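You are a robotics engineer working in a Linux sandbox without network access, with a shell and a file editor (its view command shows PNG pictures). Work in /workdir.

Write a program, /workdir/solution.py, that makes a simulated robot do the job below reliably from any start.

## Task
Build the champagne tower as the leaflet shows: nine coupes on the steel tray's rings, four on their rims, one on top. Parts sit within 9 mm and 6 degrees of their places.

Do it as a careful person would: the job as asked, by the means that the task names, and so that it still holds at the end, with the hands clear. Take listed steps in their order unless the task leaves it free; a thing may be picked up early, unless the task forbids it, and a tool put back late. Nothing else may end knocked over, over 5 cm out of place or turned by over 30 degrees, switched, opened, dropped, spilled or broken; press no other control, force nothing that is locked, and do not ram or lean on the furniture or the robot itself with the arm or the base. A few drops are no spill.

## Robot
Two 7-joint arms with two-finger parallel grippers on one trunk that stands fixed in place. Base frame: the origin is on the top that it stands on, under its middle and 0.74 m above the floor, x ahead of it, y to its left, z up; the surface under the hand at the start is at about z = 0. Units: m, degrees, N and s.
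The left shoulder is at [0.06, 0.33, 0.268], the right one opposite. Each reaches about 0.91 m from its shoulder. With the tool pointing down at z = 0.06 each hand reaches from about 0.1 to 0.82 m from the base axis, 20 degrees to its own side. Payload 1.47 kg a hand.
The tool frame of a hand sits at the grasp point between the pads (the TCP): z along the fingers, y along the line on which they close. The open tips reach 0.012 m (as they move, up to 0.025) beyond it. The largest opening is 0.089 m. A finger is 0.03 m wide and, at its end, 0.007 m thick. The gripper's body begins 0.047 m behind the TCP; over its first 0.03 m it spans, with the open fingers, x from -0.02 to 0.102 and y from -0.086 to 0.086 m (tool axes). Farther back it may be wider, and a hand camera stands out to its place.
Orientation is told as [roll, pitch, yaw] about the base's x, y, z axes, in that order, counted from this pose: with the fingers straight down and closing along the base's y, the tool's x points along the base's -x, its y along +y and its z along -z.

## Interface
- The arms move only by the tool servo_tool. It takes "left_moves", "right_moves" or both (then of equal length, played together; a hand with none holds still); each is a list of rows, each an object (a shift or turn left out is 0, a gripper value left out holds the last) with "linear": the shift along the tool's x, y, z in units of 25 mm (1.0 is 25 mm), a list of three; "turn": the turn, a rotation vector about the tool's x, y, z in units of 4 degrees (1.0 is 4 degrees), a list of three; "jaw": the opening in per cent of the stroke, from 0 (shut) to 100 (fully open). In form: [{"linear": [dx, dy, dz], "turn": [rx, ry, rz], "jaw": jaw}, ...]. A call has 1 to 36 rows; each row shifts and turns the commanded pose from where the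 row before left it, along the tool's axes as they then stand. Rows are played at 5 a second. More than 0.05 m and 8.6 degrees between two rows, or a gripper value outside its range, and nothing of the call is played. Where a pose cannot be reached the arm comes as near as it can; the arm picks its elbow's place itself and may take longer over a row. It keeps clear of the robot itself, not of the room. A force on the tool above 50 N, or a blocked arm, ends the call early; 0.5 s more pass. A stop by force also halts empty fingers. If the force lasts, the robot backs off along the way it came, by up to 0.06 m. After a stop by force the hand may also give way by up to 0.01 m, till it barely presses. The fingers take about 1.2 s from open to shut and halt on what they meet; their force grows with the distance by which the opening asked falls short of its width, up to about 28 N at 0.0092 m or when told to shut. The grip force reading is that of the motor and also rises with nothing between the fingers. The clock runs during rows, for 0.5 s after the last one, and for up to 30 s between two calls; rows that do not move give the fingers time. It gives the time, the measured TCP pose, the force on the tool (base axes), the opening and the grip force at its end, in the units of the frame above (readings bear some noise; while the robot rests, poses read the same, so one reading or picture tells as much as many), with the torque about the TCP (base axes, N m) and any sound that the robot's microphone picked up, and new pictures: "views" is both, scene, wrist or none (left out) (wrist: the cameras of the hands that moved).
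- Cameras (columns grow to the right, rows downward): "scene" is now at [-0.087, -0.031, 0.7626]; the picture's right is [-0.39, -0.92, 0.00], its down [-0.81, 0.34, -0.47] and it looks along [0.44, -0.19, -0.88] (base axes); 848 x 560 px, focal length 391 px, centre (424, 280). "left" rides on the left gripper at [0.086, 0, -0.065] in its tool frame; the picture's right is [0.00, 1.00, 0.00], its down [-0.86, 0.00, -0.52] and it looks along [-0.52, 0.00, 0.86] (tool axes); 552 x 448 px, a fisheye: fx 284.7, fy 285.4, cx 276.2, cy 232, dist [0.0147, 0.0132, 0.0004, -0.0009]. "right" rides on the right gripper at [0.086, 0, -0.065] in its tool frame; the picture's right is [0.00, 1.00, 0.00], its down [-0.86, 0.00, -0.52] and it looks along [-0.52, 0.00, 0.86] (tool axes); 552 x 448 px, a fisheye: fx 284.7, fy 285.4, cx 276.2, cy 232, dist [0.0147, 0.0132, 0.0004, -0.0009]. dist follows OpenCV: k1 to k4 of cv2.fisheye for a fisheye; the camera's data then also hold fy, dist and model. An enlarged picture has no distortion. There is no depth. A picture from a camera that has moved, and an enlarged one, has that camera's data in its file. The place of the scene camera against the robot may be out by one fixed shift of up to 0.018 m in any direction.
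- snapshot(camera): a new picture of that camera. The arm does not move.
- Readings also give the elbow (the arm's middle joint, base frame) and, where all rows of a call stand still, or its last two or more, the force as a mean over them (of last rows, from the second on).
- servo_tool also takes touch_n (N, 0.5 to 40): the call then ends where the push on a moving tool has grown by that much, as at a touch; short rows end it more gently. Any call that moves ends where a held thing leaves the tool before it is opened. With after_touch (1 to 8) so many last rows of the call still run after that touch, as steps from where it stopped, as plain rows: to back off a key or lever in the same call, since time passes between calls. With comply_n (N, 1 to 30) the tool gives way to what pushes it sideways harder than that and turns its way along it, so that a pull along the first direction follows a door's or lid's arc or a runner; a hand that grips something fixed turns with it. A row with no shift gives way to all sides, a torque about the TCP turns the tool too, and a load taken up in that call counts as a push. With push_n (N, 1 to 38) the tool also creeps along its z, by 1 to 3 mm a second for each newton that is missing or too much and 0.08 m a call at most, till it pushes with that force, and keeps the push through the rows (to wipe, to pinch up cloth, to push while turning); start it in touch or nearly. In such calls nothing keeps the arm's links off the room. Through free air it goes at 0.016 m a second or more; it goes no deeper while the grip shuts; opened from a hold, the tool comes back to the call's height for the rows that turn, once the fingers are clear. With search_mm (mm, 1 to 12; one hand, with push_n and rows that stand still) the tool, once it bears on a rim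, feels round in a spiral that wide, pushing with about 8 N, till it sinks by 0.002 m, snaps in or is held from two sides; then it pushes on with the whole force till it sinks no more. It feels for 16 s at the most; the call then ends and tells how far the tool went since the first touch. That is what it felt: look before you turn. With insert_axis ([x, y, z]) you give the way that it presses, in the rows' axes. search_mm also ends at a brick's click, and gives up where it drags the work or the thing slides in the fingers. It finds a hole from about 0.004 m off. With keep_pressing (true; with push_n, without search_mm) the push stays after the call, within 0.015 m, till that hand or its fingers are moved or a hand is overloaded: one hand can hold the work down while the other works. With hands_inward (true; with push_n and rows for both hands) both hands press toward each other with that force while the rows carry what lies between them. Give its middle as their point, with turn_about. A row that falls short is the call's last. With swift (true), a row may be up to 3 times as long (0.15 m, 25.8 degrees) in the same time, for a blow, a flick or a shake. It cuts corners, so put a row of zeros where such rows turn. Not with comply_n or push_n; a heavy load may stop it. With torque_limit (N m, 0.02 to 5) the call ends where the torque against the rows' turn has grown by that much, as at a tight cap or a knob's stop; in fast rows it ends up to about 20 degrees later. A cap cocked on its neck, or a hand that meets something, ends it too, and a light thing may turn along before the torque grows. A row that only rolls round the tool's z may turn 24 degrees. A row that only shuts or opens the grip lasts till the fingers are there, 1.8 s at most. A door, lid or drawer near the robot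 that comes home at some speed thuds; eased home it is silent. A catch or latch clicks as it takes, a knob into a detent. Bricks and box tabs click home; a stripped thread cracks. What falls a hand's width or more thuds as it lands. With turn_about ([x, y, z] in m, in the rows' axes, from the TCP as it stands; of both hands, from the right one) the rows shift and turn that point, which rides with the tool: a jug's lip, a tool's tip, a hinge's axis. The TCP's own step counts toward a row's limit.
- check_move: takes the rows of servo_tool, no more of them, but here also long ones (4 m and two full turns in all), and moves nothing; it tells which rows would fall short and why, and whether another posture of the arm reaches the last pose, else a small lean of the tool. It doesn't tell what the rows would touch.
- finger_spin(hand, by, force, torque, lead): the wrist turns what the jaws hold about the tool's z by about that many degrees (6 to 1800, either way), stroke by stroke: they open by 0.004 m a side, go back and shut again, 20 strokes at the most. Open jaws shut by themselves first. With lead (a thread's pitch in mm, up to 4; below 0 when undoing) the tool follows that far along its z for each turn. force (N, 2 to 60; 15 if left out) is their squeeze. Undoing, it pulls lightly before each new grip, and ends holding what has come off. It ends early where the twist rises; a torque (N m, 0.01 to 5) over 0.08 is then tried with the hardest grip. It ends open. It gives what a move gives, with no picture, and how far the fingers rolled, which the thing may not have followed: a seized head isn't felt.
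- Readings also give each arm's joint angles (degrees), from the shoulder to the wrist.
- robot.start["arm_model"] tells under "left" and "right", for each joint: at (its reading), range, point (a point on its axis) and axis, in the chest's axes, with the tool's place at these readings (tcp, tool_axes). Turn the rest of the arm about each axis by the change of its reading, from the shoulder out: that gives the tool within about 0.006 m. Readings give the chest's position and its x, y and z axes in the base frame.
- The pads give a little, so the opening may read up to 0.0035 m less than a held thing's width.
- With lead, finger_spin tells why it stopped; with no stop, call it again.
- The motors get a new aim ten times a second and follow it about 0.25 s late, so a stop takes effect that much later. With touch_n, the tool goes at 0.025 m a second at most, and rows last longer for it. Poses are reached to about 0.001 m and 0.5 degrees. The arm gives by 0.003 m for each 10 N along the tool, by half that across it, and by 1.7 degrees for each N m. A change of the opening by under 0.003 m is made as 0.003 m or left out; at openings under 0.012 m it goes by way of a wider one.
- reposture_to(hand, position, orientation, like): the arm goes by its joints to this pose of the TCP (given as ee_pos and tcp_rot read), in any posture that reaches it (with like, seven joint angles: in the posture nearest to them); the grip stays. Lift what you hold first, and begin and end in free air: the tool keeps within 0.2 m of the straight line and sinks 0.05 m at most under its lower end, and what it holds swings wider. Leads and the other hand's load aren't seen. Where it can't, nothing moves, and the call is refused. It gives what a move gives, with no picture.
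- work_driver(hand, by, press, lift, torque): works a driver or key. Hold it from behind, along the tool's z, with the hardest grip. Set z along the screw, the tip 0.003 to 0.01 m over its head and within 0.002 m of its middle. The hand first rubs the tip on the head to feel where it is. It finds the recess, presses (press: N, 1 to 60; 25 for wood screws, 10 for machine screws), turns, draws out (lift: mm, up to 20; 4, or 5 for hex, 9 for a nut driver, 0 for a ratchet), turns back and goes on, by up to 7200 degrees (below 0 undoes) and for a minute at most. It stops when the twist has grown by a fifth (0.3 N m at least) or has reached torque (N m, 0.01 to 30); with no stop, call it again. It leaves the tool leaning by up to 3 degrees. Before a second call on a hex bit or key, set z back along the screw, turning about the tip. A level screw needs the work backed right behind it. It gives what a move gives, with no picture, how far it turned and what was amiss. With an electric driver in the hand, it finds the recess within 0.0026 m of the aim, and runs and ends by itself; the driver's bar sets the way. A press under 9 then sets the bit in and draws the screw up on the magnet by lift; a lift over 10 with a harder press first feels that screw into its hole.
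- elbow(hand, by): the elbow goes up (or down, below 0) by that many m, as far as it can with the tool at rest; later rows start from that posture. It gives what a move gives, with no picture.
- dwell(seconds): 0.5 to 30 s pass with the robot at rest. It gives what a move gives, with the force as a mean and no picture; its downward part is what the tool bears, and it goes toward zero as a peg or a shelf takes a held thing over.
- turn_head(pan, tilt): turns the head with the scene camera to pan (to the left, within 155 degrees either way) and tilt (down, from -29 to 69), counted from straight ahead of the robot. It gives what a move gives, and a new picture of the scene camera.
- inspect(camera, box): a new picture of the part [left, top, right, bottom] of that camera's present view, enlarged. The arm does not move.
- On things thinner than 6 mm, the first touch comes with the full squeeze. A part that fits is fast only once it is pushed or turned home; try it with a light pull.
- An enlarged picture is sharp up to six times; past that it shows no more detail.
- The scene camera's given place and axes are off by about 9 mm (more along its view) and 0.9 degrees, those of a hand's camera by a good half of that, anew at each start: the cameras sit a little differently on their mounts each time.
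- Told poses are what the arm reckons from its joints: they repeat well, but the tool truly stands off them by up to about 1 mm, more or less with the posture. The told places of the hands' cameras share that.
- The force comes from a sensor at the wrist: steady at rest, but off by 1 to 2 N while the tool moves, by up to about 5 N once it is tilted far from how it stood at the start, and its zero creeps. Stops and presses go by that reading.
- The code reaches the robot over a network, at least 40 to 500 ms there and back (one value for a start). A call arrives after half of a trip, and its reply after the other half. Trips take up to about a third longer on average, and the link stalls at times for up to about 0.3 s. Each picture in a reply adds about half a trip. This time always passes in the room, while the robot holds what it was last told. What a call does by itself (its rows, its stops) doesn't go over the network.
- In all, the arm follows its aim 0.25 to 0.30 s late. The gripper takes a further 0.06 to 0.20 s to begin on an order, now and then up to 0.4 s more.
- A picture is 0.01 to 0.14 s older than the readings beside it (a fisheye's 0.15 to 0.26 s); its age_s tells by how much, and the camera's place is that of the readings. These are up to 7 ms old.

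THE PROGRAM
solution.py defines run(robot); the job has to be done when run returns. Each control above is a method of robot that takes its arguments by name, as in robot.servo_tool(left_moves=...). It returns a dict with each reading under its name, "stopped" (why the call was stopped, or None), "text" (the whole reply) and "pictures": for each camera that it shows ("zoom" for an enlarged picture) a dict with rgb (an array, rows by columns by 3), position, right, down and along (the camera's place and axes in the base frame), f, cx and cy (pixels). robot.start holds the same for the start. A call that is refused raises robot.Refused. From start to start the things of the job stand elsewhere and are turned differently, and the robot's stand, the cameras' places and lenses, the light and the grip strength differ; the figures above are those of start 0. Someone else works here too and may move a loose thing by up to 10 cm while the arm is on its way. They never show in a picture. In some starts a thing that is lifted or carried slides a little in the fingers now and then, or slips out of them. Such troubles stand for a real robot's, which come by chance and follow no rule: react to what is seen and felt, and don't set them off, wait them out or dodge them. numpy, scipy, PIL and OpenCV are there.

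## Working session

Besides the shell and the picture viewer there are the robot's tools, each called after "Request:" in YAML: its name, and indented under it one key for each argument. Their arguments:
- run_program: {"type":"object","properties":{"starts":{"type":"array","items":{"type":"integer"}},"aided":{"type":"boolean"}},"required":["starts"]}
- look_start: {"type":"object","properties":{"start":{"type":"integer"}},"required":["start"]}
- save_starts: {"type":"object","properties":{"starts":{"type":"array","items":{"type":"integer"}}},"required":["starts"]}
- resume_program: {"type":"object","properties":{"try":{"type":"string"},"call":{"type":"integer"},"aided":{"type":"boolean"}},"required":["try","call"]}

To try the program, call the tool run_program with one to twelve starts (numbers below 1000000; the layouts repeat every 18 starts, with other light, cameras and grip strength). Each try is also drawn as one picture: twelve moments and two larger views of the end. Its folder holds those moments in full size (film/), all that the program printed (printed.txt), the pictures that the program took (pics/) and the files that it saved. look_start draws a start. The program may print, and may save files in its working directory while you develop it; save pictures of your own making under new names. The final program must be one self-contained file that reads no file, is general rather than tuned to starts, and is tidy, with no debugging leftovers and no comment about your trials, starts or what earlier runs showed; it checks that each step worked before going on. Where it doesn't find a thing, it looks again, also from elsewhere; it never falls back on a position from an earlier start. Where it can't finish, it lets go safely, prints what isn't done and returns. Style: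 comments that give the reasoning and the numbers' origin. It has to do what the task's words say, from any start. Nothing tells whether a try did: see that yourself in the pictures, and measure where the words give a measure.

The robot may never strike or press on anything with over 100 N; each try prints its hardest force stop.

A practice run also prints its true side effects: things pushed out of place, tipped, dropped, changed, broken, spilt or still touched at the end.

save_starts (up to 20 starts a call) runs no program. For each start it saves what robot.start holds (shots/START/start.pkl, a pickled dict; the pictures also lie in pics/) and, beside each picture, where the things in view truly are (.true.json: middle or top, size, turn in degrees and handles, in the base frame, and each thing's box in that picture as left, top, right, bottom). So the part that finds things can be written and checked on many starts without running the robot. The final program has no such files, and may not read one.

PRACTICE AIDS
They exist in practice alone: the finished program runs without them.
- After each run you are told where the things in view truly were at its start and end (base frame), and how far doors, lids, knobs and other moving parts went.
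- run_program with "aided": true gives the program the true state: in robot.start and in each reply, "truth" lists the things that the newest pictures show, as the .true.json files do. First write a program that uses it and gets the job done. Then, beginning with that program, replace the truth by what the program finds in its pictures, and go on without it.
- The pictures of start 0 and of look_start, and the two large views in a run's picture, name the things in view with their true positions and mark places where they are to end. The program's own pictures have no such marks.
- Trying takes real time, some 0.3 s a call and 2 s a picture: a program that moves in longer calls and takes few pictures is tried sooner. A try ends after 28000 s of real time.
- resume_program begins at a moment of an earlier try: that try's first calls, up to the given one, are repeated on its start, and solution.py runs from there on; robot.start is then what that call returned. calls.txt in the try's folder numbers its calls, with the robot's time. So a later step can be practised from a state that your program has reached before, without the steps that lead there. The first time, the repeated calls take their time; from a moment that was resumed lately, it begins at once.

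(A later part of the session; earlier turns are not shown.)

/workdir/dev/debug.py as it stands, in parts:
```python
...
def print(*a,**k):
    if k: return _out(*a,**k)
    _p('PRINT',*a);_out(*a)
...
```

View /tmp/final_towers.png

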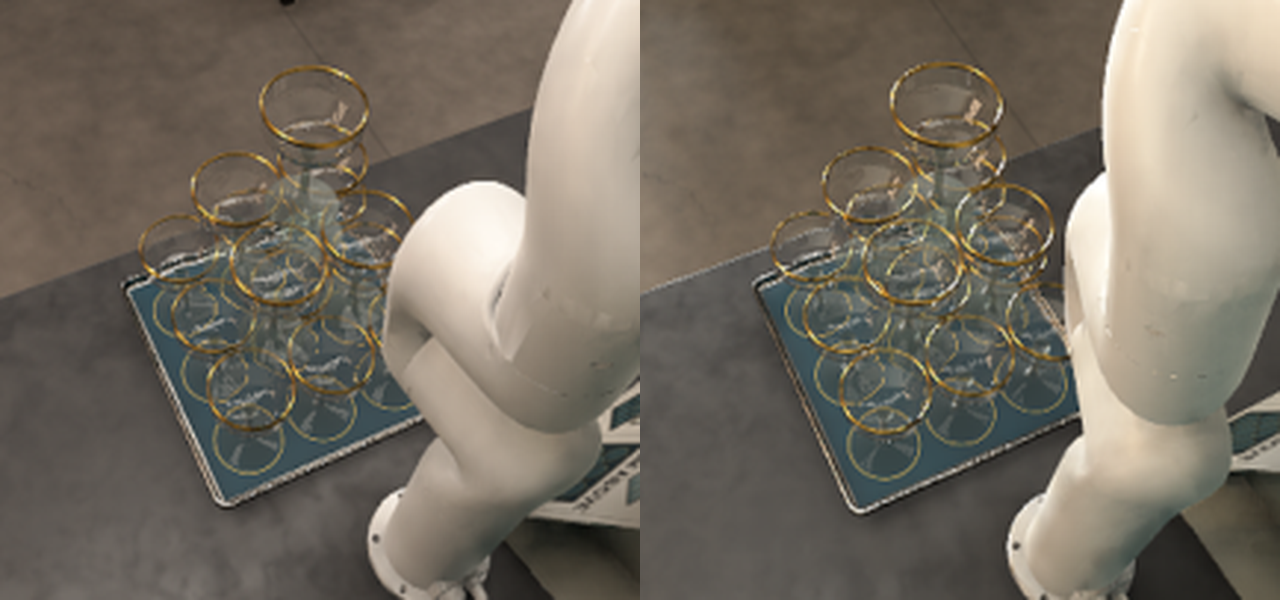

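Request:
run_program:
  starts: [180000,270003,360006,450007,540014,630017,720018,810021,900024,90025,99032,135035]

```text
start 180000: the program ran to its end; ended at 664 s after 201 calls; force stops 0; side effects: none; picture: runs/014_start180000/film.png
truly, at the start (base frame, m): square steel tray middle [0.335, -0.3, 0.007], turned 90.0 degrees; gold-rimmed coupe middle [0.224, 0.25, 0.055], turned -16.0 degrees; gold-rimmed coupe middle [0.205, 0.084, 0.055], turned 165.0 degrees; gold-rimmed coupe middle [0.333, 0.037, 0.055], turned -180.0 degrees; gold-rimmed coupe middle [0.452, 0.136, 0.055], turned 83.0 degrees; gold-rimmed coupe middle [0.059, -0.16, 0.055], turned -137.0 degrees; gold-rimmed coupe middle [0.335, -0.068, 0.055], turned -48.0 degrees; gold-rimmed coupe middle [0.463, -0.082, 0.055], turned -3.0 degrees; gold-rimmed coupe middle [0.321, -0.814, 0.055], turned 149.0 degrees; gold-rimmed coupe middle [0.212, -0.677, 0.055], turned 52.0 degrees; gold-rimmed coupe middle [0.335, -0.65, 0.055], turned 100.0 degrees; gold-rimmed coupe middle [0.468, -0.706, 0.055], turned 6.0 degrees; gold-rimmed coupe middle [0.199, -0.537, 0.055], turned 174.0 degrees; gold-rimmed coupe middle [0.335, -0.532, 0.055], turned -149.0 degrees; gold-rimmed coupe middle [0.461, -0.529, 0.055], turned -112.0 degrees; leaflet middle [0.027, -0.655, 0.133], turned 91.0 degrees
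truly, at the end (base frame, m): square steel tray middle [0.335, -0.3, 0.007], turned 90.0 degrees; gold-rimmed coupe middle [0.425, -0.209, 0.059], turned 58.0 degrees; gold-rimmed coupe middle [0.381, -0.346, 0.17], turned 75.0 degrees; gold-rimmed coupe middle [0.428, -0.3, 0.059], turned -166.0 degrees; gold-rimmed coupe middle [0.333, -0.21, 0.059], turned 95.0 degrees; gold-rimmed coupe middle [0.24, -0.209, 0.059], turned -122.0 degrees; gold-rimmed coupe middle [0.336, -0.392, 0.059], turned -35.0 degrees; gold-rimmed coupe middle [0.244, -0.392, 0.059], turned -3.0 degrees; gold-rimmed coupe middle [0.337, -0.3, 0.281], turned 119.0 degrees; gold-rimmed coupe middle [0.288, -0.253, 0.17], turned 84.0 degrees; gold-rimmed coupe middle [0.29, -0.346, 0.17], turned 86.0 degrees; gold-rimmed coupe middle [0.379, -0.254, 0.17], turned 9.0 degrees; gold-rimmed coupe middle [0.427, -0.392, 0.059], turned -84.0 degrees; gold-rimmed coupe middle [0.336, -0.301, 0.059], turned -45.0 degrees; gold-rimmed coupe middle [0.244, -0.3, 0.059], turned -24.0 degrees; leaflet middle [0.027, -0.655, 0.133], turned 91.0 degrees
The tower stands.

start 270003: the program ran to its end; ended at 672 s after 192 calls; force stops 0; side effects: none; picture: runs/014_start270003/film.png
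truly, at the start (base frame, m): square steel tray middle [0.335, -0.3, 0.007], turned 90.0 degrees; gold-rimmed coupe middle [0.271, 0.217, 0.055], turned 176.0 degrees; gold-rimmed coupe middle [0.131, 0.131, 0.055], turned 156.0 degrees; gold-rimmed coupe middle [0.336, 0.071, 0.055], turned -170.0 degrees; gold-rimmed coupe middle [0.472, 0.102, 0.055], turned 67.0 degrees; gold-rimmed coupe middle [0.106, -0.125, 0.055], turned -78.0 degrees; gold-rimmed coupe middle [0.256, -0.075, 0.055], turned -72.0 degrees; gold-rimmed coupe middle [0.406, -0.056, 0.055], turned -113.0 degrees; gold-rimmed coupe middle [0.304, -0.788, 0.055], turned 174.0 degrees; gold-rimmed coupe middle [0.214, -0.663, 0.055], turned 70.0 degrees; gold-rimmed coupe middle [0.335, -0.65, 0.055], turned 100.0 degrees; gold-rimmed coupe middle [0.461, -0.693, 0.055], turned 139.0 degrees; gold-rimmed coupe middle [0.202, -0.524, 0.055], turned 179.0 degrees; gold-rimmed coupe middle [0.335, -0.532, 0.055], turned -149.0 degrees; gold-rimmed coupe middle [0.448, -0.526, 0.055], turned -94.0 degrees; leaflet middle [-0.01, -0.657, 0.133], turned 105.0 degrees
truly, at the end (base frame, m): square steel tray middle [0.335, -0.3, 0.007], turned 90.0 degrees; gold-rimmed coupe middle [0.335, -0.298, 0.281], turned -141.0 degrees; gold-rimmed coupe middle [0.242, -0.209, 0.059], turned -101.0 degrees; gold-rimmed coupe middle [0.287, -0.253, 0.17], turned 99.0 degrees; gold-rimmed coupe middle [0.426, -0.208, 0.059], turned 96.0 degrees; gold-rimmed coupe middle [0.334, -0.207, 0.059], turned -20.0 degrees; gold-rimmed coupe middle [0.244, -0.299, 0.059], turned -72.0 degrees; gold-rimmed coupe middle [0.426, -0.392, 0.059], turned -160.0 degrees; gold-rimmed coupe middle [0.38, -0.253, 0.17],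 turned -110.0 degrees; gold-rimmed coupe middle [0.289, -0.346, 0.17], turned 70.0 degrees; gold-rimmed coupe middle [0.427, -0.3, 0.059], turned -154.0 degrees; gold-rimmed coupe middle [0.381, -0.346, 0.17], turned -134.0 degrees; gold-rimmed coupe middle [0.243, -0.392, 0.059], turned -151.0 degrees; gold-rimmed coupe middle [0.336, -0.299, 0.059], turned -46.0 degrees; gold-rimmed coupe middle [0.335, -0.392, 0.059], turned -21.0 degrees; leaflet middle [-0.01, -0.657, 0.133], turned 105.0 degrees
The tower stands.

start 360006: the program ran to its end; ended at 658 s after 202 calls; force stops 0; side effects: none; picture: runs/014_start360006/film.png
truly, at the start (base frame, m): square steel tray middle [0.335, -0.3, 0.007], turned 90.0 degrees; gold-rimmed coupe middle [0.121, 0.194, 0.055], turned -134.0 degrees; gold-rimmed coupe middle [0.261, 0.082, 0.055], turned -165.0 degrees; gold-rimmed coupe middle [0.331, 0.203, 0.055], turned -174.0 degrees; gold-rimmed coupe middle [0.406, 0.046, 0.055], turned -91.0 degrees; gold-rimmed coupe middle [0.163, -0.042, 0.055], turned -76.0 degrees; gold-rimmed coupe middle [0.335, -0.068, 0.055], turned -48.0 degrees; gold-rimmed coupe middle [0.453, -0.068, 0.055], turned -11.0 degrees; gold-rimmed coupe middle [0.345, -0.817, 0.055], turned -143.0 degrees; gold-rimmed coupe middle [0.204, -0.671, 0.055], turned 98.0 degrees; gold-rimmed coupe middle [0.337, -0.678, 0.055], turned 87.0 degrees; gold-rimmed coupe middle [0.47, -0.678, 0.055], turned 2.0 degrees; gold-rimmed coupe middle [0.189, -0.553, 0.055], turned 179.0 degrees; gold-rimmed coupe middle [0.313, -0.535, 0.055], turned -155.0 degrees; gold-rimmed coupe middle [0.451, -0.541, 0.055], turned -109.0 degrees; leaflet middle [-0.001, -0.648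, 0.133], turned 100.0 degrees
truly, at the end (base frame, m): square steel tray middle [0.335, -0.3, 0.007], turned 90.0 degrees; gold-rimmed coupe middle [0.245, -0.208, 0.059], turned -29.0 degrees; gold-rimmed coupe middle [0.382, -0.253, 0.17], turned 135.0 degrees; gold-rimmed coupe middle [0.336, -0.206, 0.059], turned -99.0 degrees; gold-rimmed coupe middle [0.428, -0.207, 0.059], turned -120.0 degrees; gold-rimmed coupe middle [0.427, -0.3, 0.059], turned -90.0 degrees; gold-rimmed coupe middle [0.243, -0.3, 0.059], turned -38.0 degrees; gold-rimmed coupe middle [0.244, -0.392, 0.059], turned -10.0 degrees; gold-rimmed coupe middle [0.337, -0.299, 0.281], turned 35.0 degrees; gold-rimmed coupe middle [0.29, -0.345, 0.17], turned 100.0 degrees; gold-rimmed coupe middle [0.29, -0.253, 0.17], turned -143.0 degrees; gold-rimmed coupe middle [0.382, -0.345, 0.17], turned 2.0 degrees; gold-rimmed coupe middle [0.426, -0.392, 0.059], turned -63.0 degrees; gold-rimmed coupe middle [0.335, -0.391, 0.059], turned -173.0 degrees; gold-rimmed coupe middle [0.336, -0.3, 0.059], turned -22.0 degrees; leaflet middle [-0.001, -0.648, 0.133], turned 100.0 degrees
The tower stands.

start 450007: the program ran to its end; ended at 623 s after 184 calls; force stops 0; side effects: none; picture: runs/014_start450007/film.png
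truly, at the start (base frame, m): square steel tray middle [0.335, -0.3, 0.007], turned 90.0 degrees; gold-rimmed coupe middle [0.435, 0.231, 0.055], turned -123.0 degrees; gold-rimmed coupe middle [0.168, 0.046, 0.055], turned -172.0 degrees; gold-rimmed coupe middle [0.226, 0.197, 0.055], turned -114.0 degrees; gold-rimmed coupe middle [0.368, 0.096, 0.055], turned -68.0 degrees; gold-rimmed coupe middle [0.15, -0.067, 0.055], turned -85.0 degrees; gold-rimmed coupe middle [0.334, -0.055, 0.055], turned -42.0 degrees; gold-rimmed coupe middle [0.453, -0.048, 0.055], turned -8.0 degrees; gold-rimmed coupe middle [0.349, -0.825, 0.055], turned 76.0 degrees; gold-rimmed coupe middle [0.202, -0.847, 0.055], turned -105.0 degrees; gold-rimmed coupe middle [0.32, -0.693, 0.055], turned 84.0 degrees; gold-rimmed coupe middle [0.45, -0.693, 0.055], turned -119.0 degrees; gold-rimmed coupe middle [0.196, -0.533, 0.055], turned 179.0 degrees; gold-rimmed coupe middle [0.321, -0.546, 0.055], turned -141.0 degrees; gold-rimmed coupe middle [0.453, -0.532, 0.055], turned -112.0 degrees; leaflet middle [-0.009, -0.68, 0.133], turned 99.0 degrees
truly, at the end (base frame, m): square steel tray middle [0.335, -0.3, 0.007], turned 90.0 degrees; gold-rimmed coupe middle [0.243, -0.208, 0.059], turned -126.0 degrees; gold-rimmed coupe middle [0.334, -0.209, 0.059], turned -66.0 degrees; gold-rimmed coupe middle [0.386, -0.345, 0.17], turned -119.0 degrees; gold-rimmed coupe middle [0.287, -0.254, 0.17], turned -175.0 degrees; gold-rimmed coupe middle [0.244, -0.299, 0.059], turned -148.0 degrees; gold-rimmed coupe middle [0.335, -0.299, 0.059], turned -28.0 degrees; gold-rimmed coupe middle [0.426, -0.3, 0.059], turned -39.0 degrees; gold-rimmed coupe middle [0.38, -0.254, 0.17],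 turned 92.0 degrees; gold-rimmed coupe middle [0.335, -0.299, 0.281], turned -105.0 degrees; gold-rimmed coupe middle [0.426, -0.209, 0.059], turned 158.0 degrees; gold-rimmed coupe middle [0.29, -0.347, 0.17], turned -164.0 degrees; gold-rimmed coupe middle [0.334, -0.392, 0.059], turned -121.0 degrees; gold-rimmed coupe middle [0.428, -0.393, 0.059], turned -110.0 degrees; gold-rimmed coupe middle [0.243, -0.392, 0.059], turned -55.0 degrees; leaflet middle [-0.009, -0.68, 0.133], turned 99.0 degrees
The tower stands.

start 540014: the program ran to its end; ended at 651 s after 193 calls; force stops 0; side effects: none; picture: runs/014_start540014/film.png
truly, at the start (base frame, m): square steel tray middle [0.335, -0.3, 0.007], turned 90.0 degrees; gold-rimmed coupe middle [0.337, 0.2, 0.055], turned 96.0 degrees; gold-rimmed coupe middle [0.207, 0.056, 0.055], turned 135.0 degrees; gold-rimmed coupe middle [0.335, 0.05, 0.055], turned -159.0 degrees; gold-rimmed coupe middle [0.453, 0.05, 0.055], turned -122.0 degrees; gold-rimmed coupe middle [0.11, -0.094, 0.055], turned -74.0 degrees; gold-rimmed coupe middle [0.335, -0.068, 0.055], turned -48.0 degrees; gold-rimmed coupe middle [0.459, -0.062, 0.055], turned 0.0 degrees; gold-rimmed coupe middle [0.227, -0.786, 0.055], turned 179.0 degrees; gold-rimmed coupe middle [0.217, -0.65, 0.055], turned 63.0 degrees; gold-rimmed coupe middle [0.335, -0.65, 0.055], turned 100.0 degrees; gold-rimmed coupe middle [0.467, -0.709, 0.055], turned 138.0 degrees; gold-rimmed coupe middle [0.2, -0.533, 0.055], turned 178.0 degrees; gold-rimmed coupe middle [0.335, -0.532, 0.055], turned -149.0 degrees; gold-rimmed coupe middle [0.46, -0.583, 0.055], turned 84.0 degrees
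truly, at the end (base frame, m): square steel tray middle [0.335, -0.3, 0.007], turned 90.0 degrees; gold-rimmed coupe middle [0.242, -0.209, 0.059], turned 139.0 degrees; gold-rimmed coupe middle [0.381, -0.345, 0.17], turned 43.0 degrees; gold-rimmed coupe middle [0.29, -0.344, 0.17], turned 82.0 degrees; gold-rimmed coupe middle [0.427, -0.208, 0.059], turned -61.0 degrees; gold-rimmed coupe middle [0.245, -0.3, 0.059], turned -135.0 degrees; gold-rimmed coupe middle [0.243, -0.392, 0.059], turned -167.0 degrees; gold-rimmed coupe middle [0.336, -0.207, 0.059], turned -60.0 degrees; gold-rimmed coupe middle [0.336, -0.299, 0.281], turned -166.0 degrees; gold-rimmed coupe middle [0.427, -0.3, 0.059], turned 124.0 degrees; gold-rimmed coupe middle [0.29, -0.253, 0.17], turned 116.0 degrees; gold-rimmed coupe middle [0.381, -0.253, 0.17], turned 137.0 degrees; gold-rimmed coupe middle [0.337, -0.3, 0.059], turned -124.0 degrees; gold-rimmed coupe middle [0.336, -0.392, 0.059], turned -59.0 degrees; gold-rimmed coupe middle [0.427, -0.392, 0.059], turned 115.0 degrees; leaflet middle [0.004, -0.694, 0.133], turned 99.0 degrees
The tower stands.

start 630017: the program ran to its end; ended at 639 s after 194 calls; force stops 0; side effects: none; picture: runs/014_start630017/film.png
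truly, at the start (base frame, m): square steel tray middle [0.335, -0.3, 0.007], turned 90.0 degrees; gold-rimmed coupe middle [0.18, 0.19, 0.055], turned 22.0 degrees; gold-rimmed coupe middle [0.163, 0.052, 0.055], turned 151.0 degrees; gold-rimmed coupe middle [0.313, 0.087, 0.055], turned -163.0 degrees; gold-rimmed coupe middle [0.454, 0.115, 0.055], turned 148.0 degrees; gold-rimmed coupe middle [0.07, -0.156, 0.055], turned 96.0 degrees; gold-rimmed coupe middle [0.311, -0.055, 0.055], turned -63.0 degrees; gold-rimmed coupe middle [0.463, -0.063, 0.055], turned -5.0 degrees; gold-rimmed coupe middle [0.253, -0.825, 0.055], turned 153.0 degrees; gold-rimmed coupe middle [0.21, -0.646, 0.055], turned 74.0 degrees; gold-rimmed coupe middle [0.347, -0.669, 0.055], turned 95.0 degrees; gold-rimmed coupe middle [0.477, -0.723, 0.055], turned -55.0 degrees; gold-rimmed coupe middle [0.207, -0.533, 0.055], turned 177.0 degrees; gold-rimmed coupe middle [0.335, -0.532, 0.055], turned -149.0 degrees; gold-rimmed coupe middle [0.459, -0.545, 0.055], turned -112.0 degrees; leaflet middle [0.006, -0.641, 0.133], turned 95.0 degrees
truly, at the end (base frame, m): square steel tray middle [0.335, -0.3, 0.007], turned 90.0 degrees; gold-rimmed coupe middle [0.383, -0.255, 0.17], turned 35.0 degrees; gold-rimmed coupe middle [0.336, -0.208, 0.059], turned -89.0 degrees; gold-rimmed coupe middle [0.29, -0.253, 0.17], turned 105.0 degrees; gold-rimmed coupe middle [0.428, -0.208, 0.059], turned 179.0 degrees; gold-rimmed coupe middle [0.244, -0.208, 0.059], turned 128.0 degrees; gold-rimmed coupe middle [0.427, -0.392, 0.059], turned -124.0 degrees; gold-rimmed coupe middle [0.244, -0.3, 0.059], turned 26.0 degrees; gold-rimmed coupe middle [0.338, -0.3, 0.281], turned -59.0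 degrees; gold-rimmed coupe middle [0.427, -0.301, 0.059], turned 73.0 degrees; gold-rimmed coupe middle [0.29, -0.345, 0.17], turned 81.0 degrees; gold-rimmed coupe middle [0.381, -0.346, 0.17], turned -84.0 degrees; gold-rimmed coupe middle [0.336, -0.392, 0.059], turned -138.0 degrees; gold-rimmed coupe middle [0.243, -0.392, 0.059], turned 166.0 degrees; gold-rimmed coupe middle [0.335, -0.3, 0.059], turned -144.0 degrees; leaflet middle [0.006, -0.641, 0.133], turned 95.0 degrees
The tower stands.

start 720018: the program ran to its end; ended at 683 s after 208 calls; force stops 0; side effects: none; picture: runs/014_start720018/film.png
truly, at the start (base frame, m): square steel tray middle [0.335, -0.3, 0.007], turned 90.0 degrees; gold-rimmed coupe middle [0.224, 0.25, 0.055], turned -16.0 degrees; gold-rimmed coupe middle [0.205, 0.084, 0.055], turned 165.0 degrees; gold-rimmed coupe middle [0.333, 0.037, 0.055], turned -180.0 degrees; gold-rimmed coupe middle [0.452, 0.136, 0.055], turned 83.0 degrees; gold-rimmed coupe middle [0.059, -0.16, 0.055], turned -137.0 degrees; gold-rimmed coupe middle [0.335, -0.068, 0.055], turned -48.0 degrees; gold-rimmed coupe middle [0.463, -0.082, 0.055], turned -3.0 degrees; gold-rimmed coupe middle [0.321, -0.814, 0.055], turned 149.0 degrees; gold-rimmed coupe middle [0.212, -0.677, 0.055], turned 52.0 degrees; gold-rimmed coupe middle [0.335, -0.65, 0.055], turned 100.0 degrees; gold-rimmed coupe middle [0.468, -0.706, 0.055], turned 6.0 degrees; gold-rimmed coupe middle [0.199, -0.537, 0.055], turned 174.0 degrees; gold-rimmed coupe middle [0.335, -0.532, 0.055], turned -149.0 degrees; gold-rimmed coupe middle [0.461, -0.529, 0.055], turned -112.0 degrees; leaflet middle [0.027, -0.655, 0.133], turned 91.0 degrees
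truly, at the end (base frame, m): square steel tray middle [0.335, -0.3, 0.007], turned 90.0 degrees; gold-rimmed coupe middle [0.426, -0.209, 0.059], turned 60.0 degrees; gold-rimmed coupe middle [0.381, -0.345, 0.17], turned 75.0 degrees; gold-rimmed coupe middle [0.427, -0.3, 0.059], turned -165.0 degrees; gold-rimmed coupe middle [0.334, -0.209, 0.059], turned 96.0 degrees; gold-rimmed coupe middle [0.243, -0.209, 0.059], turned -121.0 degrees; gold-rimmed coupe middle [0.335, -0.392, 0.059], turned -33.0 degrees; gold-rimmed coupe middle [0.243, -0.392, 0.059], turned -2.0 degrees; gold-rimmed coupe middle [0.335, -0.3, 0.281], turned 120.0 degrees; gold-rimmed coupe middle [0.289, -0.254, 0.17], turned 80.0 degrees; gold-rimmed coupe middle [0.289, -0.346, 0.17], turned 86.0 degrees; gold-rimmed coupe middle [0.38, -0.254, 0.17], turned 9.0 degrees; gold-rimmed coupe middle [0.427, -0.392, 0.059], turned -84.0 degrees; gold-rimmed coupe middle [0.335, -0.3, 0.059], turned -46.0 degrees; gold-rimmed coupe middle [0.243, -0.3, 0.059], turned -23.0 degrees; leaflet middle [0.027, -0.655, 0.133], turned 91.0 degrees
The tower stands.

start 810021: the program ran to its end; ended at 689 s after 200 calls; force stops 0; side effects: none; picture: runs/014_start810021/film.png
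truly, at the start (base frame, m): square steel tray middle [0.335, -0.3, 0.007], turned 90.0 degrees; gold-rimmed coupe middle [0.271, 0.217, 0.055], turned 176.0 degrees; gold-rimmed coupe middle [0.131, 0.131, 0.055], turned 156.0 degrees; gold-rimmed coupe middle [0.336, 0.071, 0.055], turned -170.0 degrees; gold-rimmed coupe middle [0.472, 0.102, 0.055], turned 67.0 degrees; gold-rimmed coupe middle [0.106, -0.125, 0.055], turned -78.0 degrees; gold-rimmed coupe middle [0.256, -0.075, 0.055], turned -72.0 degrees; gold-rimmed coupe middle [0.406, -0.056, 0.055], turned -113.0 degrees; gold-rimmed coupe middle [0.304, -0.788, 0.055], turned 174.0 degrees; gold-rimmed coupe middle [0.214, -0.663, 0.055], turned 70.0 degrees; gold-rimmed coupe middle [0.335, -0.65, 0.055], turned 100.0 degrees; gold-rimmed coupe middle [0.461, -0.693, 0.055], turned 139.0 degrees; gold-rimmed coupe middle [0.202, -0.524, 0.055], turned 179.0 degrees; gold-rimmed coupe middle [0.335, -0.532, 0.055], turned -149.0 degrees; gold-rimmed coupe middle [0.448, -0.526, 0.055], turned -94.0 degrees; leaflet middle [-0.01, -0.657, 0.133], turned 105.0 degrees
truly, at the end (base frame, m): square steel tray middle [0.335, -0.3, 0.007], turned 90.0 degrees; gold-rimmed coupe middle [0.337, -0.298, 0.281], turned -140.0 degrees; gold-rimmed coupe middle [0.243, -0.208, 0.059], turned -102.0 degrees; gold-rimmed coupe middle [0.29, -0.253, 0.17], turned 100.0 degrees; gold-rimmed coupe middle [0.428, -0.208, 0.059], turned 96.0 degrees; gold-rimmed coupe middle [0.335, -0.207, 0.059], turned -19.0 degrees; gold-rimmed coupe middle [0.242, -0.392, 0.059], turned -148.0 degrees; gold-rimmed coupe middle [0.428, -0.392, 0.059], turned -161.0 degrees; gold-rimmed coupe middle [0.382, -0.252, 0.17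], turned -110.0 degrees; gold-rimmed coupe middle [0.29, -0.346, 0.17], turned 69.0 degrees; gold-rimmed coupe middle [0.427, -0.3, 0.059], turned -153.0 degrees; gold-rimmed coupe middle [0.382, -0.346, 0.17], turned -131.0 degrees; gold-rimmed coupe middle [0.335, -0.392, 0.059], turned -136.0 degrees; gold-rimmed coupe middle [0.335, -0.299, 0.059], turned -44.0 degrees; gold-rimmed coupe middle [0.244, -0.299, 0.059], turned -4.0 degrees; leaflet middle [-0.01, -0.657, 0.133], turned 105.0 degrees
The tower stands.

start 900024: the program ran to its end; ended at 652 s after 197 calls; force stops 0; side effects: none; picture: runs/014_start900024/film.png
truly, at the start (base frame, m): square steel tray middle [0.335, -0.3, 0.007], turned 90.0 degrees; gold-rimmed coupe middle [0.121, 0.194, 0.055], turned -134.0 degrees; gold-rimmed coupe middle [0.261, 0.082, 0.055], turned -165.0 degrees; gold-rimmed coupe middle [0.331, 0.203, 0.055], turned -174.0 degrees; gold-rimmed coupe middle [0.406, 0.046, 0.055], turned -91.0 degrees; gold-rimmed coupe middle [0.163, -0.042, 0.055], turned -76.0 degrees; gold-rimmed coupe middle [0.335, -0.068, 0.055], turned -48.0 degrees; gold-rimmed coupe middle [0.453, -0.068, 0.055], turned -11.0 degrees; gold-rimmed coupe middle [0.345, -0.817, 0.055], turned -143.0 degrees; gold-rimmed coupe middle [0.204, -0.671, 0.055], turned 98.0 degrees; gold-rimmed coupe middle [0.337, -0.678, 0.055], turned 87.0 degrees; gold-rimmed coupe middle [0.47, -0.678, 0.055], turned 2.0 degrees; gold-rimmed coupe middle [0.189, -0.553, 0.055], turned 179.0 degrees; gold-rimmed coupe middle [0.313, -0.535, 0.055], turned -155.0 degrees; gold-rimmed coupe middle [0.451, -0.541, 0.055], turned -109.0 degrees; leaflet middle [-0.001, -0.648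, 0.133], turned 100.0 degrees
truly, at the end (base frame, m): square steel tray middle [0.335, -0.3, 0.007], turned 90.0 degrees; gold-rimmed coupe middle [0.241, -0.209, 0.059], turned -27.0 degrees; gold-rimmed coupe middle [0.381, -0.254, 0.17], turned 135.0 degrees; gold-rimmed coupe middle [0.334, -0.21, 0.059], turned -96.0 degrees; gold-rimmed coupe middle [0.427, -0.207, 0.059], turned -105.0 degrees; gold-rimmed coupe middle [0.428, -0.3, 0.059], turned -90.0 degrees; gold-rimmed coupe middle [0.243, -0.299, 0.059], turned -19.0 degrees; gold-rimmed coupe middle [0.245, -0.391, 0.059], turned -11.0 degrees; gold-rimmed coupe middle [0.337, -0.3, 0.281], turned 170.0 degrees; gold-rimmed coupe middle [0.291, -0.346, 0.17], turned 98.0 degrees; gold-rimmed coupe middle [0.29, -0.254, 0.17], turned -138.0 degrees; gold-rimmed coupe middle [0.383, -0.345, 0.17], turned 4.0 degrees; gold-rimmed coupe middle [0.427, -0.392, 0.059], turned -60.0 degrees; gold-rimmed coupe middle [0.336, -0.392, 0.059], turned -172.0 degrees; gold-rimmed coupe middle [0.335, -0.301, 0.059], turned -22.0 degrees; leaflet middle [-0.001, -0.648, 0.133], turned 100.0 degrees
The tower stands.

start 90025: the program ran to its end; ended at 683 s after 199 calls; force stops 0; side effects: none; picture: runs/014_start90025/film.png
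truly, at the start (base frame, m): square steel tray middle [0.335, -0.3, 0.007], turned 90.0 degrees; gold-rimmed coupe middle [0.435, 0.231, 0.055], turned -123.0 degrees; gold-rimmed coupe middle [0.168, 0.046, 0.055], turned -172.0 degrees; gold-rimmed coupe middle [0.226, 0.197, 0.055], turned -114.0 degrees; gold-rimmed coupe middle [0.368, 0.096, 0.055], turned -68.0 degrees; gold-rimmed coupe middle [0.15, -0.067, 0.055], turned -85.0 degrees; gold-rimmed coupe middle [0.334, -0.055, 0.055], turned -42.0 degrees; gold-rimmed coupe middle [0.453, -0.048, 0.055], turned -8.0 degrees; gold-rimmed coupe middle [0.349, -0.825, 0.055], turned 76.0 degrees; gold-rimmed coupe middle [0.202, -0.847, 0.055], turned -105.0 degrees; gold-rimmed coupe middle [0.32, -0.693, 0.055], turned 84.0 degrees; gold-rimmed coupe middle [0.45, -0.693, 0.055], turned -119.0 degrees; gold-rimmed coupe middle [0.196, -0.533, 0.055], turned 179.0 degrees; gold-rimmed coupe middle [0.321, -0.546, 0.055], turned -141.0 degrees; gold-rimmed coupe middle [0.453, -0.532, 0.055], turned -112.0 degrees; leaflet middle [-0.009, -0.68, 0.133], turned 99.0 degrees
truly, at the end (base frame, m): square steel tray middle [0.335, -0.3, 0.007], turned 90.0 degrees; gold-rimmed coupe middle [0.242, -0.208, 0.059], turned -122.0 degrees; gold-rimmed coupe middle [0.333, -0.209, 0.059], turned -67.0 degrees; gold-rimmed coupe middle [0.29, -0.255, 0.17], turned -55.0 degrees; gold-rimmed coupe middle [0.381, -0.346, 0.17], turned -138.0 degrees; gold-rimmed coupe middle [0.243, -0.3, 0.059], turned -147.0 degrees; gold-rimmed coupe middle [0.335, -0.3, 0.059], turned -30.0 degrees; gold-rimmed coupe middle [0.427, -0.3, 0.059], turned -39.0 degrees; gold-rimmed coupe middle [0.382, -0.253, 0.17], turned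 93.0 degrees; gold-rimmed coupe middle [0.337, -0.299, 0.281], turned -106.0 degrees; gold-rimmed coupe middle [0.427, -0.208, 0.059], turned 160.0 degrees; gold-rimmed coupe middle [0.29, -0.346, 0.17], turned -163.0 degrees; gold-rimmed coupe middle [0.335, -0.392, 0.059], turned -121.0 degrees; gold-rimmed coupe middle [0.428, -0.393, 0.059], turned -111.0 degrees; gold-rimmed coupe middle [0.243, -0.392, 0.059], turned -56.0 degrees; leaflet middle [-0.009, -0.68, 0.133], turned 99.0 degrees
Setback: a coupe is no longer where it was seen
The tower stands.

start 99032: the program ran to its end; ended at 666 s after 201 calls; force stops 0; side effects: none; picture: runs/014_start99032/film.png
truly, at the start (base frame, m): square steel tray middle [0.335, -0.3, 0.007], turned 90.0 degrees; gold-rimmed coupe middle [0.337, 0.201, 0.055], turned 96.0 degrees; gold-rimmed coupe middle [0.207, 0.056, 0.055], turned 135.0 degrees; gold-rimmed coupe middle [0.335, 0.05, 0.055], turned -159.0 degrees; gold-rimmed coupe middle [0.453, 0.05, 0.055], turned -122.0 degrees; gold-rimmed coupe middle [0.11, -0.094, 0.055], turned -74.0 degrees; gold-rimmed coupe middle [0.335, -0.068, 0.055], turned -48.0 degrees; gold-rimmed coupe middle [0.459, -0.062, 0.055], turned 0.0 degrees; gold-rimmed coupe middle [0.227, -0.786, 0.055], turned 179.0 degrees; gold-rimmed coupe middle [0.217, -0.65, 0.055], turned 63.0 degrees; gold-rimmed coupe middle [0.335, -0.65, 0.055], turned 100.0 degrees; gold-rimmed coupe middle [0.467, -0.708, 0.055], turned 138.0 degrees; gold-rimmed coupe middle [0.2, -0.533, 0.055], turned 178.0 degrees; gold-rimmed coupe middle [0.335, -0.532, 0.055], turned -149.0 degrees; gold-rimmed coupe middle [0.46, -0.582, 0.055], turned 84.0 degrees; leaflet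 middle [0.004, -0.694, 0.133], turned 99.0 degrees
truly, at the end (base frame, m): square steel tray middle [0.335, -0.3, 0.007], turned 90.0 degrees; gold-rimmed coupe middle [0.244, -0.207, 0.059], turned 138.0 degrees; gold-rimmed coupe middle [0.382, -0.343, 0.17], turned 54.0 degrees; gold-rimmed coupe middle [0.427, -0.207, 0.059], turned 175.0 degrees; gold-rimmed coupe middle [0.427, -0.299, 0.059], turned -62.0 degrees; gold-rimmed coupe middle [0.244, -0.298, 0.059], turned -135.0 degrees; gold-rimmed coupe middle [0.334, -0.206, 0.059], turned -143.0 degrees; gold-rimmed coupe middle [0.336, -0.299, 0.059], turned 30.0 degrees; gold-rimmed coupe middle [0.336, -0.297, 0.281], turned -166.0 degrees; gold-rimmed coupe middle [0.291, -0.346, 0.17], turned 50.0 degrees; gold-rimmed coupe middle [0.289, -0.252, 0.17], turned 116.0 degrees; gold-rimmed coupe middle [0.381, -0.252, 0.17], turned 138.0 degrees; gold-rimmed coupe middle [0.336, -0.391, 0.059], turned -139.0 degrees; gold-rimmed coupe middle [0.244, -0.392, 0.059], turned 168.0 degrees; gold-rimmed coupe middle [0.427, -0.391, 0.059], turned 116.0 degrees; leaflet middle [0.004, -0.694, 0.133], turned 99.0 degrees
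Setback: a coupe is no longer where it was seen
The tower stands.

start 135035: the program ran to its end; ended at 658 s after 207 calls; force stops 0; side effects: none; picture: runs/014_start135035/film.png
truly, at the start (base frame, m): square steel tray middle [0.335, -0.3, 0.007], turned 90.0 degrees; gold-rimmed coupe middle [0.18, 0.19, 0.055], turned 22.0 degrees; gold-rimmed coupe middle [0.163, 0.052, 0.055], turned 151.0 degrees; gold-rimmed coupe middle [0.313, 0.088, 0.055], turned -163.0 degrees; gold-rimmed coupe middle [0.454, 0.116, 0.055], turned 148.0 degrees; gold-rimmed coupe middle [0.07, -0.156, 0.055], turned 96.0 degrees; gold-rimmed coupe middle [0.311, -0.055, 0.055], turned -63.0 degrees; gold-rimmed coupe middle [0.463, -0.063, 0.055], turned -5.0 degrees; gold-rimmed coupe middle [0.254, -0.825, 0.055], turned 153.0 degrees; gold-rimmed coupe middle [0.21, -0.646, 0.055], turned 74.0 degrees; gold-rimmed coupe middle [0.347, -0.669, 0.055], turned 95.0 degrees; gold-rimmed coupe middle [0.477, -0.723, 0.055], turned -55.0 degrees; gold-rimmed coupe middle [0.207, -0.532, 0.055], turned 177.0 degrees; gold-rimmed coupe middle [0.335, -0.532, 0.055], turned -149.0 degrees; gold-rimmed coupe middle [0.459, -0.544, 0.055], turned -112.0 degrees; leaflet middle [0.006, -0.641, 0.133], turned 95.0 degrees
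truly, at the end (base frame, m): square steel tray middle [0.335, -0.3, 0.007], turned 90.0 degrees; gold-rimmed coupe middle [0.426, -0.208, 0.059], turned 124.0 degrees; gold-rimmed coupe middle [0.427, -0.3, 0.059], turned 100.0 degrees; gold-rimmed coupe middle [0.381, -0.345, 0.17], turned 122.0 degrees; gold-rimmed coupe middle [0.335, -0.208, 0.059], turned 179.0 degrees; gold-rimmed coupe middle [0.242, -0.207, 0.059], turned 126.0 degrees; gold-rimmed coupe middle [0.336, -0.299, 0.059], turned -48.0 degrees; gold-rimmed coupe middle [0.243, -0.3, 0.059], turned 26.0 degrees; gold-rimmed coupe middle [0.335, -0.3, 0.281], turned -57.0 degrees; gold-rimmed coupe middle [0.29, -0.345, 0.17], turned 74.0 degrees; gold-rimmed coupe middle [0.289, -0.252, 0.17], turned 109.0 degrees; gold-rimmed coupe middle [0.38, -0.253, 0.17], turned -54.0 degrees; gold-rimmed coupe middle [0.336, -0.392, 0.059], turned -137.0 degrees; gold-rimmed coupe middle [0.243, -0.391, 0.059], turned 165.0 degrees; gold-rimmed coupe middle [0.428, -0.392, 0.059], turned -100.0 degrees; leaflet middle [0.006, -0.641, 0.133], turned 95.0 degrees
Setback: a coupe is no longer where it was seen
The tower stands.
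```

```bash
cd /workdir && cat > /tmp/ends2.py <<'EOF'
import numpy as np
from scipy.optimize import linear_sum_assignment
a,b,c=0.059,0.17,0.281
E = {
180000:[[.425,-.209,a],[.381,-.346,b],[.428,-.3,a],[.333,-.21,a],[.24,-.209,a],[.336,-.392,a],[.244,-.392,a],[.337,-.3,c],[.288,-.253,b],[.29,-.346,b],[.379,-.254,b],[.427,-.392,a],[.336,-.301,a],[.244,-.3,a]],
270003:[[.335,-.298,c],[.242,-.209,a],[.287,-.253,b],[.426,-.208,a],[.334,-.207,a],[.244,-.299,a],[.426,-.392,a],[.38,-.253,b],[.289,-.346,b],[.427,-.3,a],[.381,-.346,b],[.243,-.392,a],[.336,-.299,a],[.335,-.392,a]],
360006:[[.245,-.208,a],[.382,-.253,b],[.336,-.206,a],[.428,-.207,a],[.427,-.3,a],[.243,-.3,a],[.244,-.392,a],[.337,-.299,c],[.29,-.345,b],[.29,-.253,b],[.382,-.345,b],[.426,-.392,a],[.335,-.391,a],[.336,-.3,a]],
450007:[[.243,-.208,a],[.334,-.209,a],[.386,-.345,b],[.287,-.254,b],[.244,-.299,a],[.335,-.299,a],[.426,-.3,a],[.38,-.254,b],[.335,-.299,c],[.426,-.209,a],[.29,-.347,b],[.334,-.392,a],[.428,-.393,a],[.243,-.392,a]],
540014:[[.242,-.209,a],[.381,-.345,b],[.29,-.344,b],[.427,-.208,a],[.245,-.3,a],[.243,-.392,a],[.336,-.207,a],[.336,-.299,c],[.427,-.3,a],[.29,-.253,b],[.381,-.253,b],[.337,-.3,a],[.336,-.392,a],[.427,-.392,a]],
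630017:[[.383,-.255,b],[.336,-.208,a],[.29,-.253,b],[.428,-.208,a],[.244,-.208,a],[.427,-.392,a],[.244,-.3,a],[.338,-.3,c],[.427,-.301,a],[.29,-.345,b],[.381,-.346,b],[.336,-.392,a],[.243,-.392,a],[.335,-.3,a]],
720018:[[.426,-.209,a],[.381,-.345,b],[.427,-.3,a],[.334,-.209,a],[.243,-.209,a],[.335,-.392,a],[.243,-.392,a],[.335,-.3,c],[.289,-.254,b],[.289,-.346,b],[.38,-.254,b],[.427,-.392,a],[.335,-.3,a],[.243,-.3,a]],
810021:[[.337,-.298,c],[.243,-.208,a],[.29,-.253,b],[.428,-.208,a],[.335,-.207,a],[.242,-.392,a],[.428,-.392,a],[.382,-.252,b],[.29,-.346,b],[.427,-.3,a],[.382,-.346,b],[.335,-.392,a],[.335,-.299,a],[.244,-.299,a]],
900024:[[.241,-.209,a],[.381,-.254,b],[.334,-.21,a],[.427,-.207,a],[.428,-.3,a],[.243,-.299,a],[.245,-.391,a],[.337,-.3,c],[.291,-.346,b],[.29,-.254,b],[.383,-.345,b],[.427,-.392,a],[.336,-.392,a],[.335,-.301,a]],
90025:[[.242,-.208,a],[.333,-.209,a],[.29,-.255,b],[.381,-.346,b],[.243,-.3,a],[.335,-.3,a],[.427,-.3,a],[.382,-.253,b],[.337,-.299,c],[.427,-.208,a],[.29,-.346,b],[.335,-.392,a],[.428,-.393,a],[.243,-.392,a]],
99032:[[.244,-.207,a],[.382,-.343,b],[.427,-.207,a],[.427,-.299,a],[.244,-.298,a],[.334,-.206,a],[.336,-.299,a],[.336,-.297,c],[.291,-.346,b],[.289,-.252,b],[.381,-.252,b],[.336,-.391,a],[.244,-.392,a],[.427,-.391,a]],
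135035:[[.426,-.208,a],[.427,-.3,a],[.381,-.345,b],[.335,-.208,a],[.242,-.207,a],[.336,-.299,a],[.243,-.3,a],[.335,-.3,c],[.29,-.345,b],[.289,-.252,b],[.38,-.253,b],[.336,-.392,a],[.243,-.391,a],[.428,-.392,a]],
}
T=np.array([[0.335+0.092*(x-(2-t)/2),-0.3+0.092*(y-(2-t)/2),0.059+0.111*t] for t in range(3) for x in range(3-t) for y in range(3-t)])
for s,P in E.items():
    D=np.linalg.norm(np.array(P)[:,None]-T,axis=2); i,j=linear_sum_assignment(D)
    print(s,len(P),"worst %.1f mm, mean %.1f mm"%(1e3*D[i,j].max(),1e3*D[i,j].mean()))
EOF
python3 /tmp/ends2.py
echo "--- printed lines over the 24 tries"; cat runs/013_*/printed.txt runs/014_*/printed.txt | sort | uniq -c
echo "--- same file?"; md5sum solution.py runs/013_*/solution.py runs/014_*/solution.py | cut -c1-32 | sort | uniq -c
echo "--- file access / truth"; grep -nE "open\(|pickle|truth|np\.load|imread|imwrite" solution.py || echo none
echo "--- calls.txt sample"; head -5 runs/013_start2002/calls.txt | cut -c1-200; grep -ihE "stop|touch|thud|left the" runs/01[34]_*/calls.txt | cut -c1-160 | head -5
```

```text
180000 14 worst 3.2 mm, mean 1.4 mm
270003 14 worst 2.2 mm, mean 1.0 mm
360006 14 worst 2.2 mm, mean 1.3 mm
450007 14 worst 5.1 mm, mean 1.4 mm
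540014 14 worst 2.2 mm, mean 1.1 mm
630017 14 worst 3.0 mm, mean 1.0 mm
720018 14 worst 1.4 mm, mean 0.4 mm
810021 14 worst 2.8 mm, mean 1.1 mm
900024 14 worst 2.2 mm, mean 1.4 mm
90025 14 worst 2.2 mm, mean 0.8 mm
99032 14 worst 3.2 mm, mean 1.8 mm
135035 14 worst 2.0 mm, mean 0.9 mm
--- printed lines over the 24 tries
      7 Setback: a coupe is no longer where it was seen
      1 Setback: the coupe has slid in the fingers
     24 The tower stands.
--- same file?
     25 e20fc08a4846725f5783818bad123e94
--- file access / truth
none
--- calls.txt sample
1 3.5 s servo_tool
2 7.2 s servo_tool
3 11.8 s servo_tool
4 13.0 s reposture_to
5 19.3 s servo_tool
```

View /workdir/runs/014_start450007/film.png

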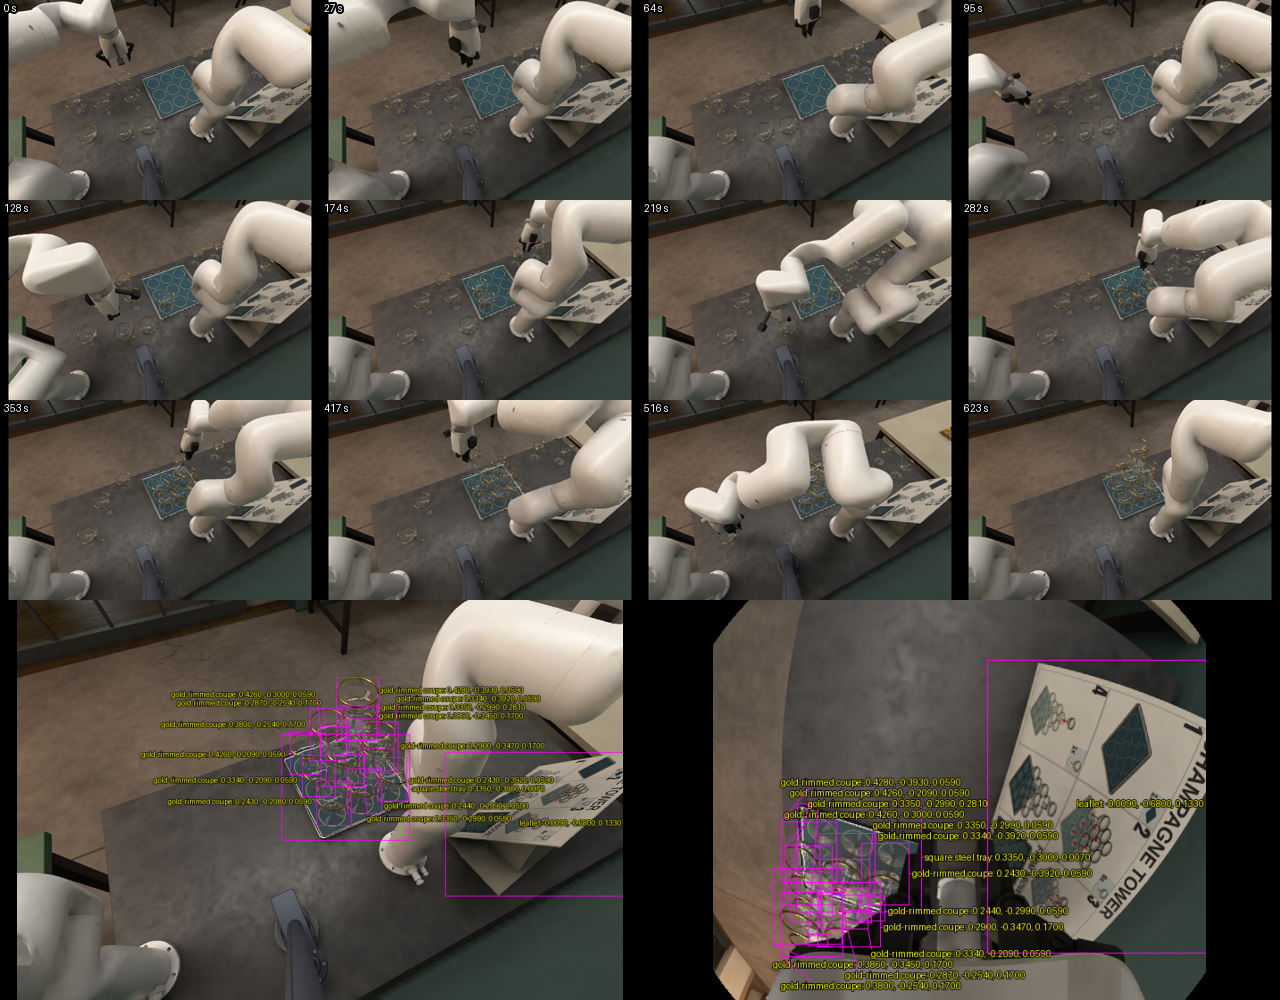

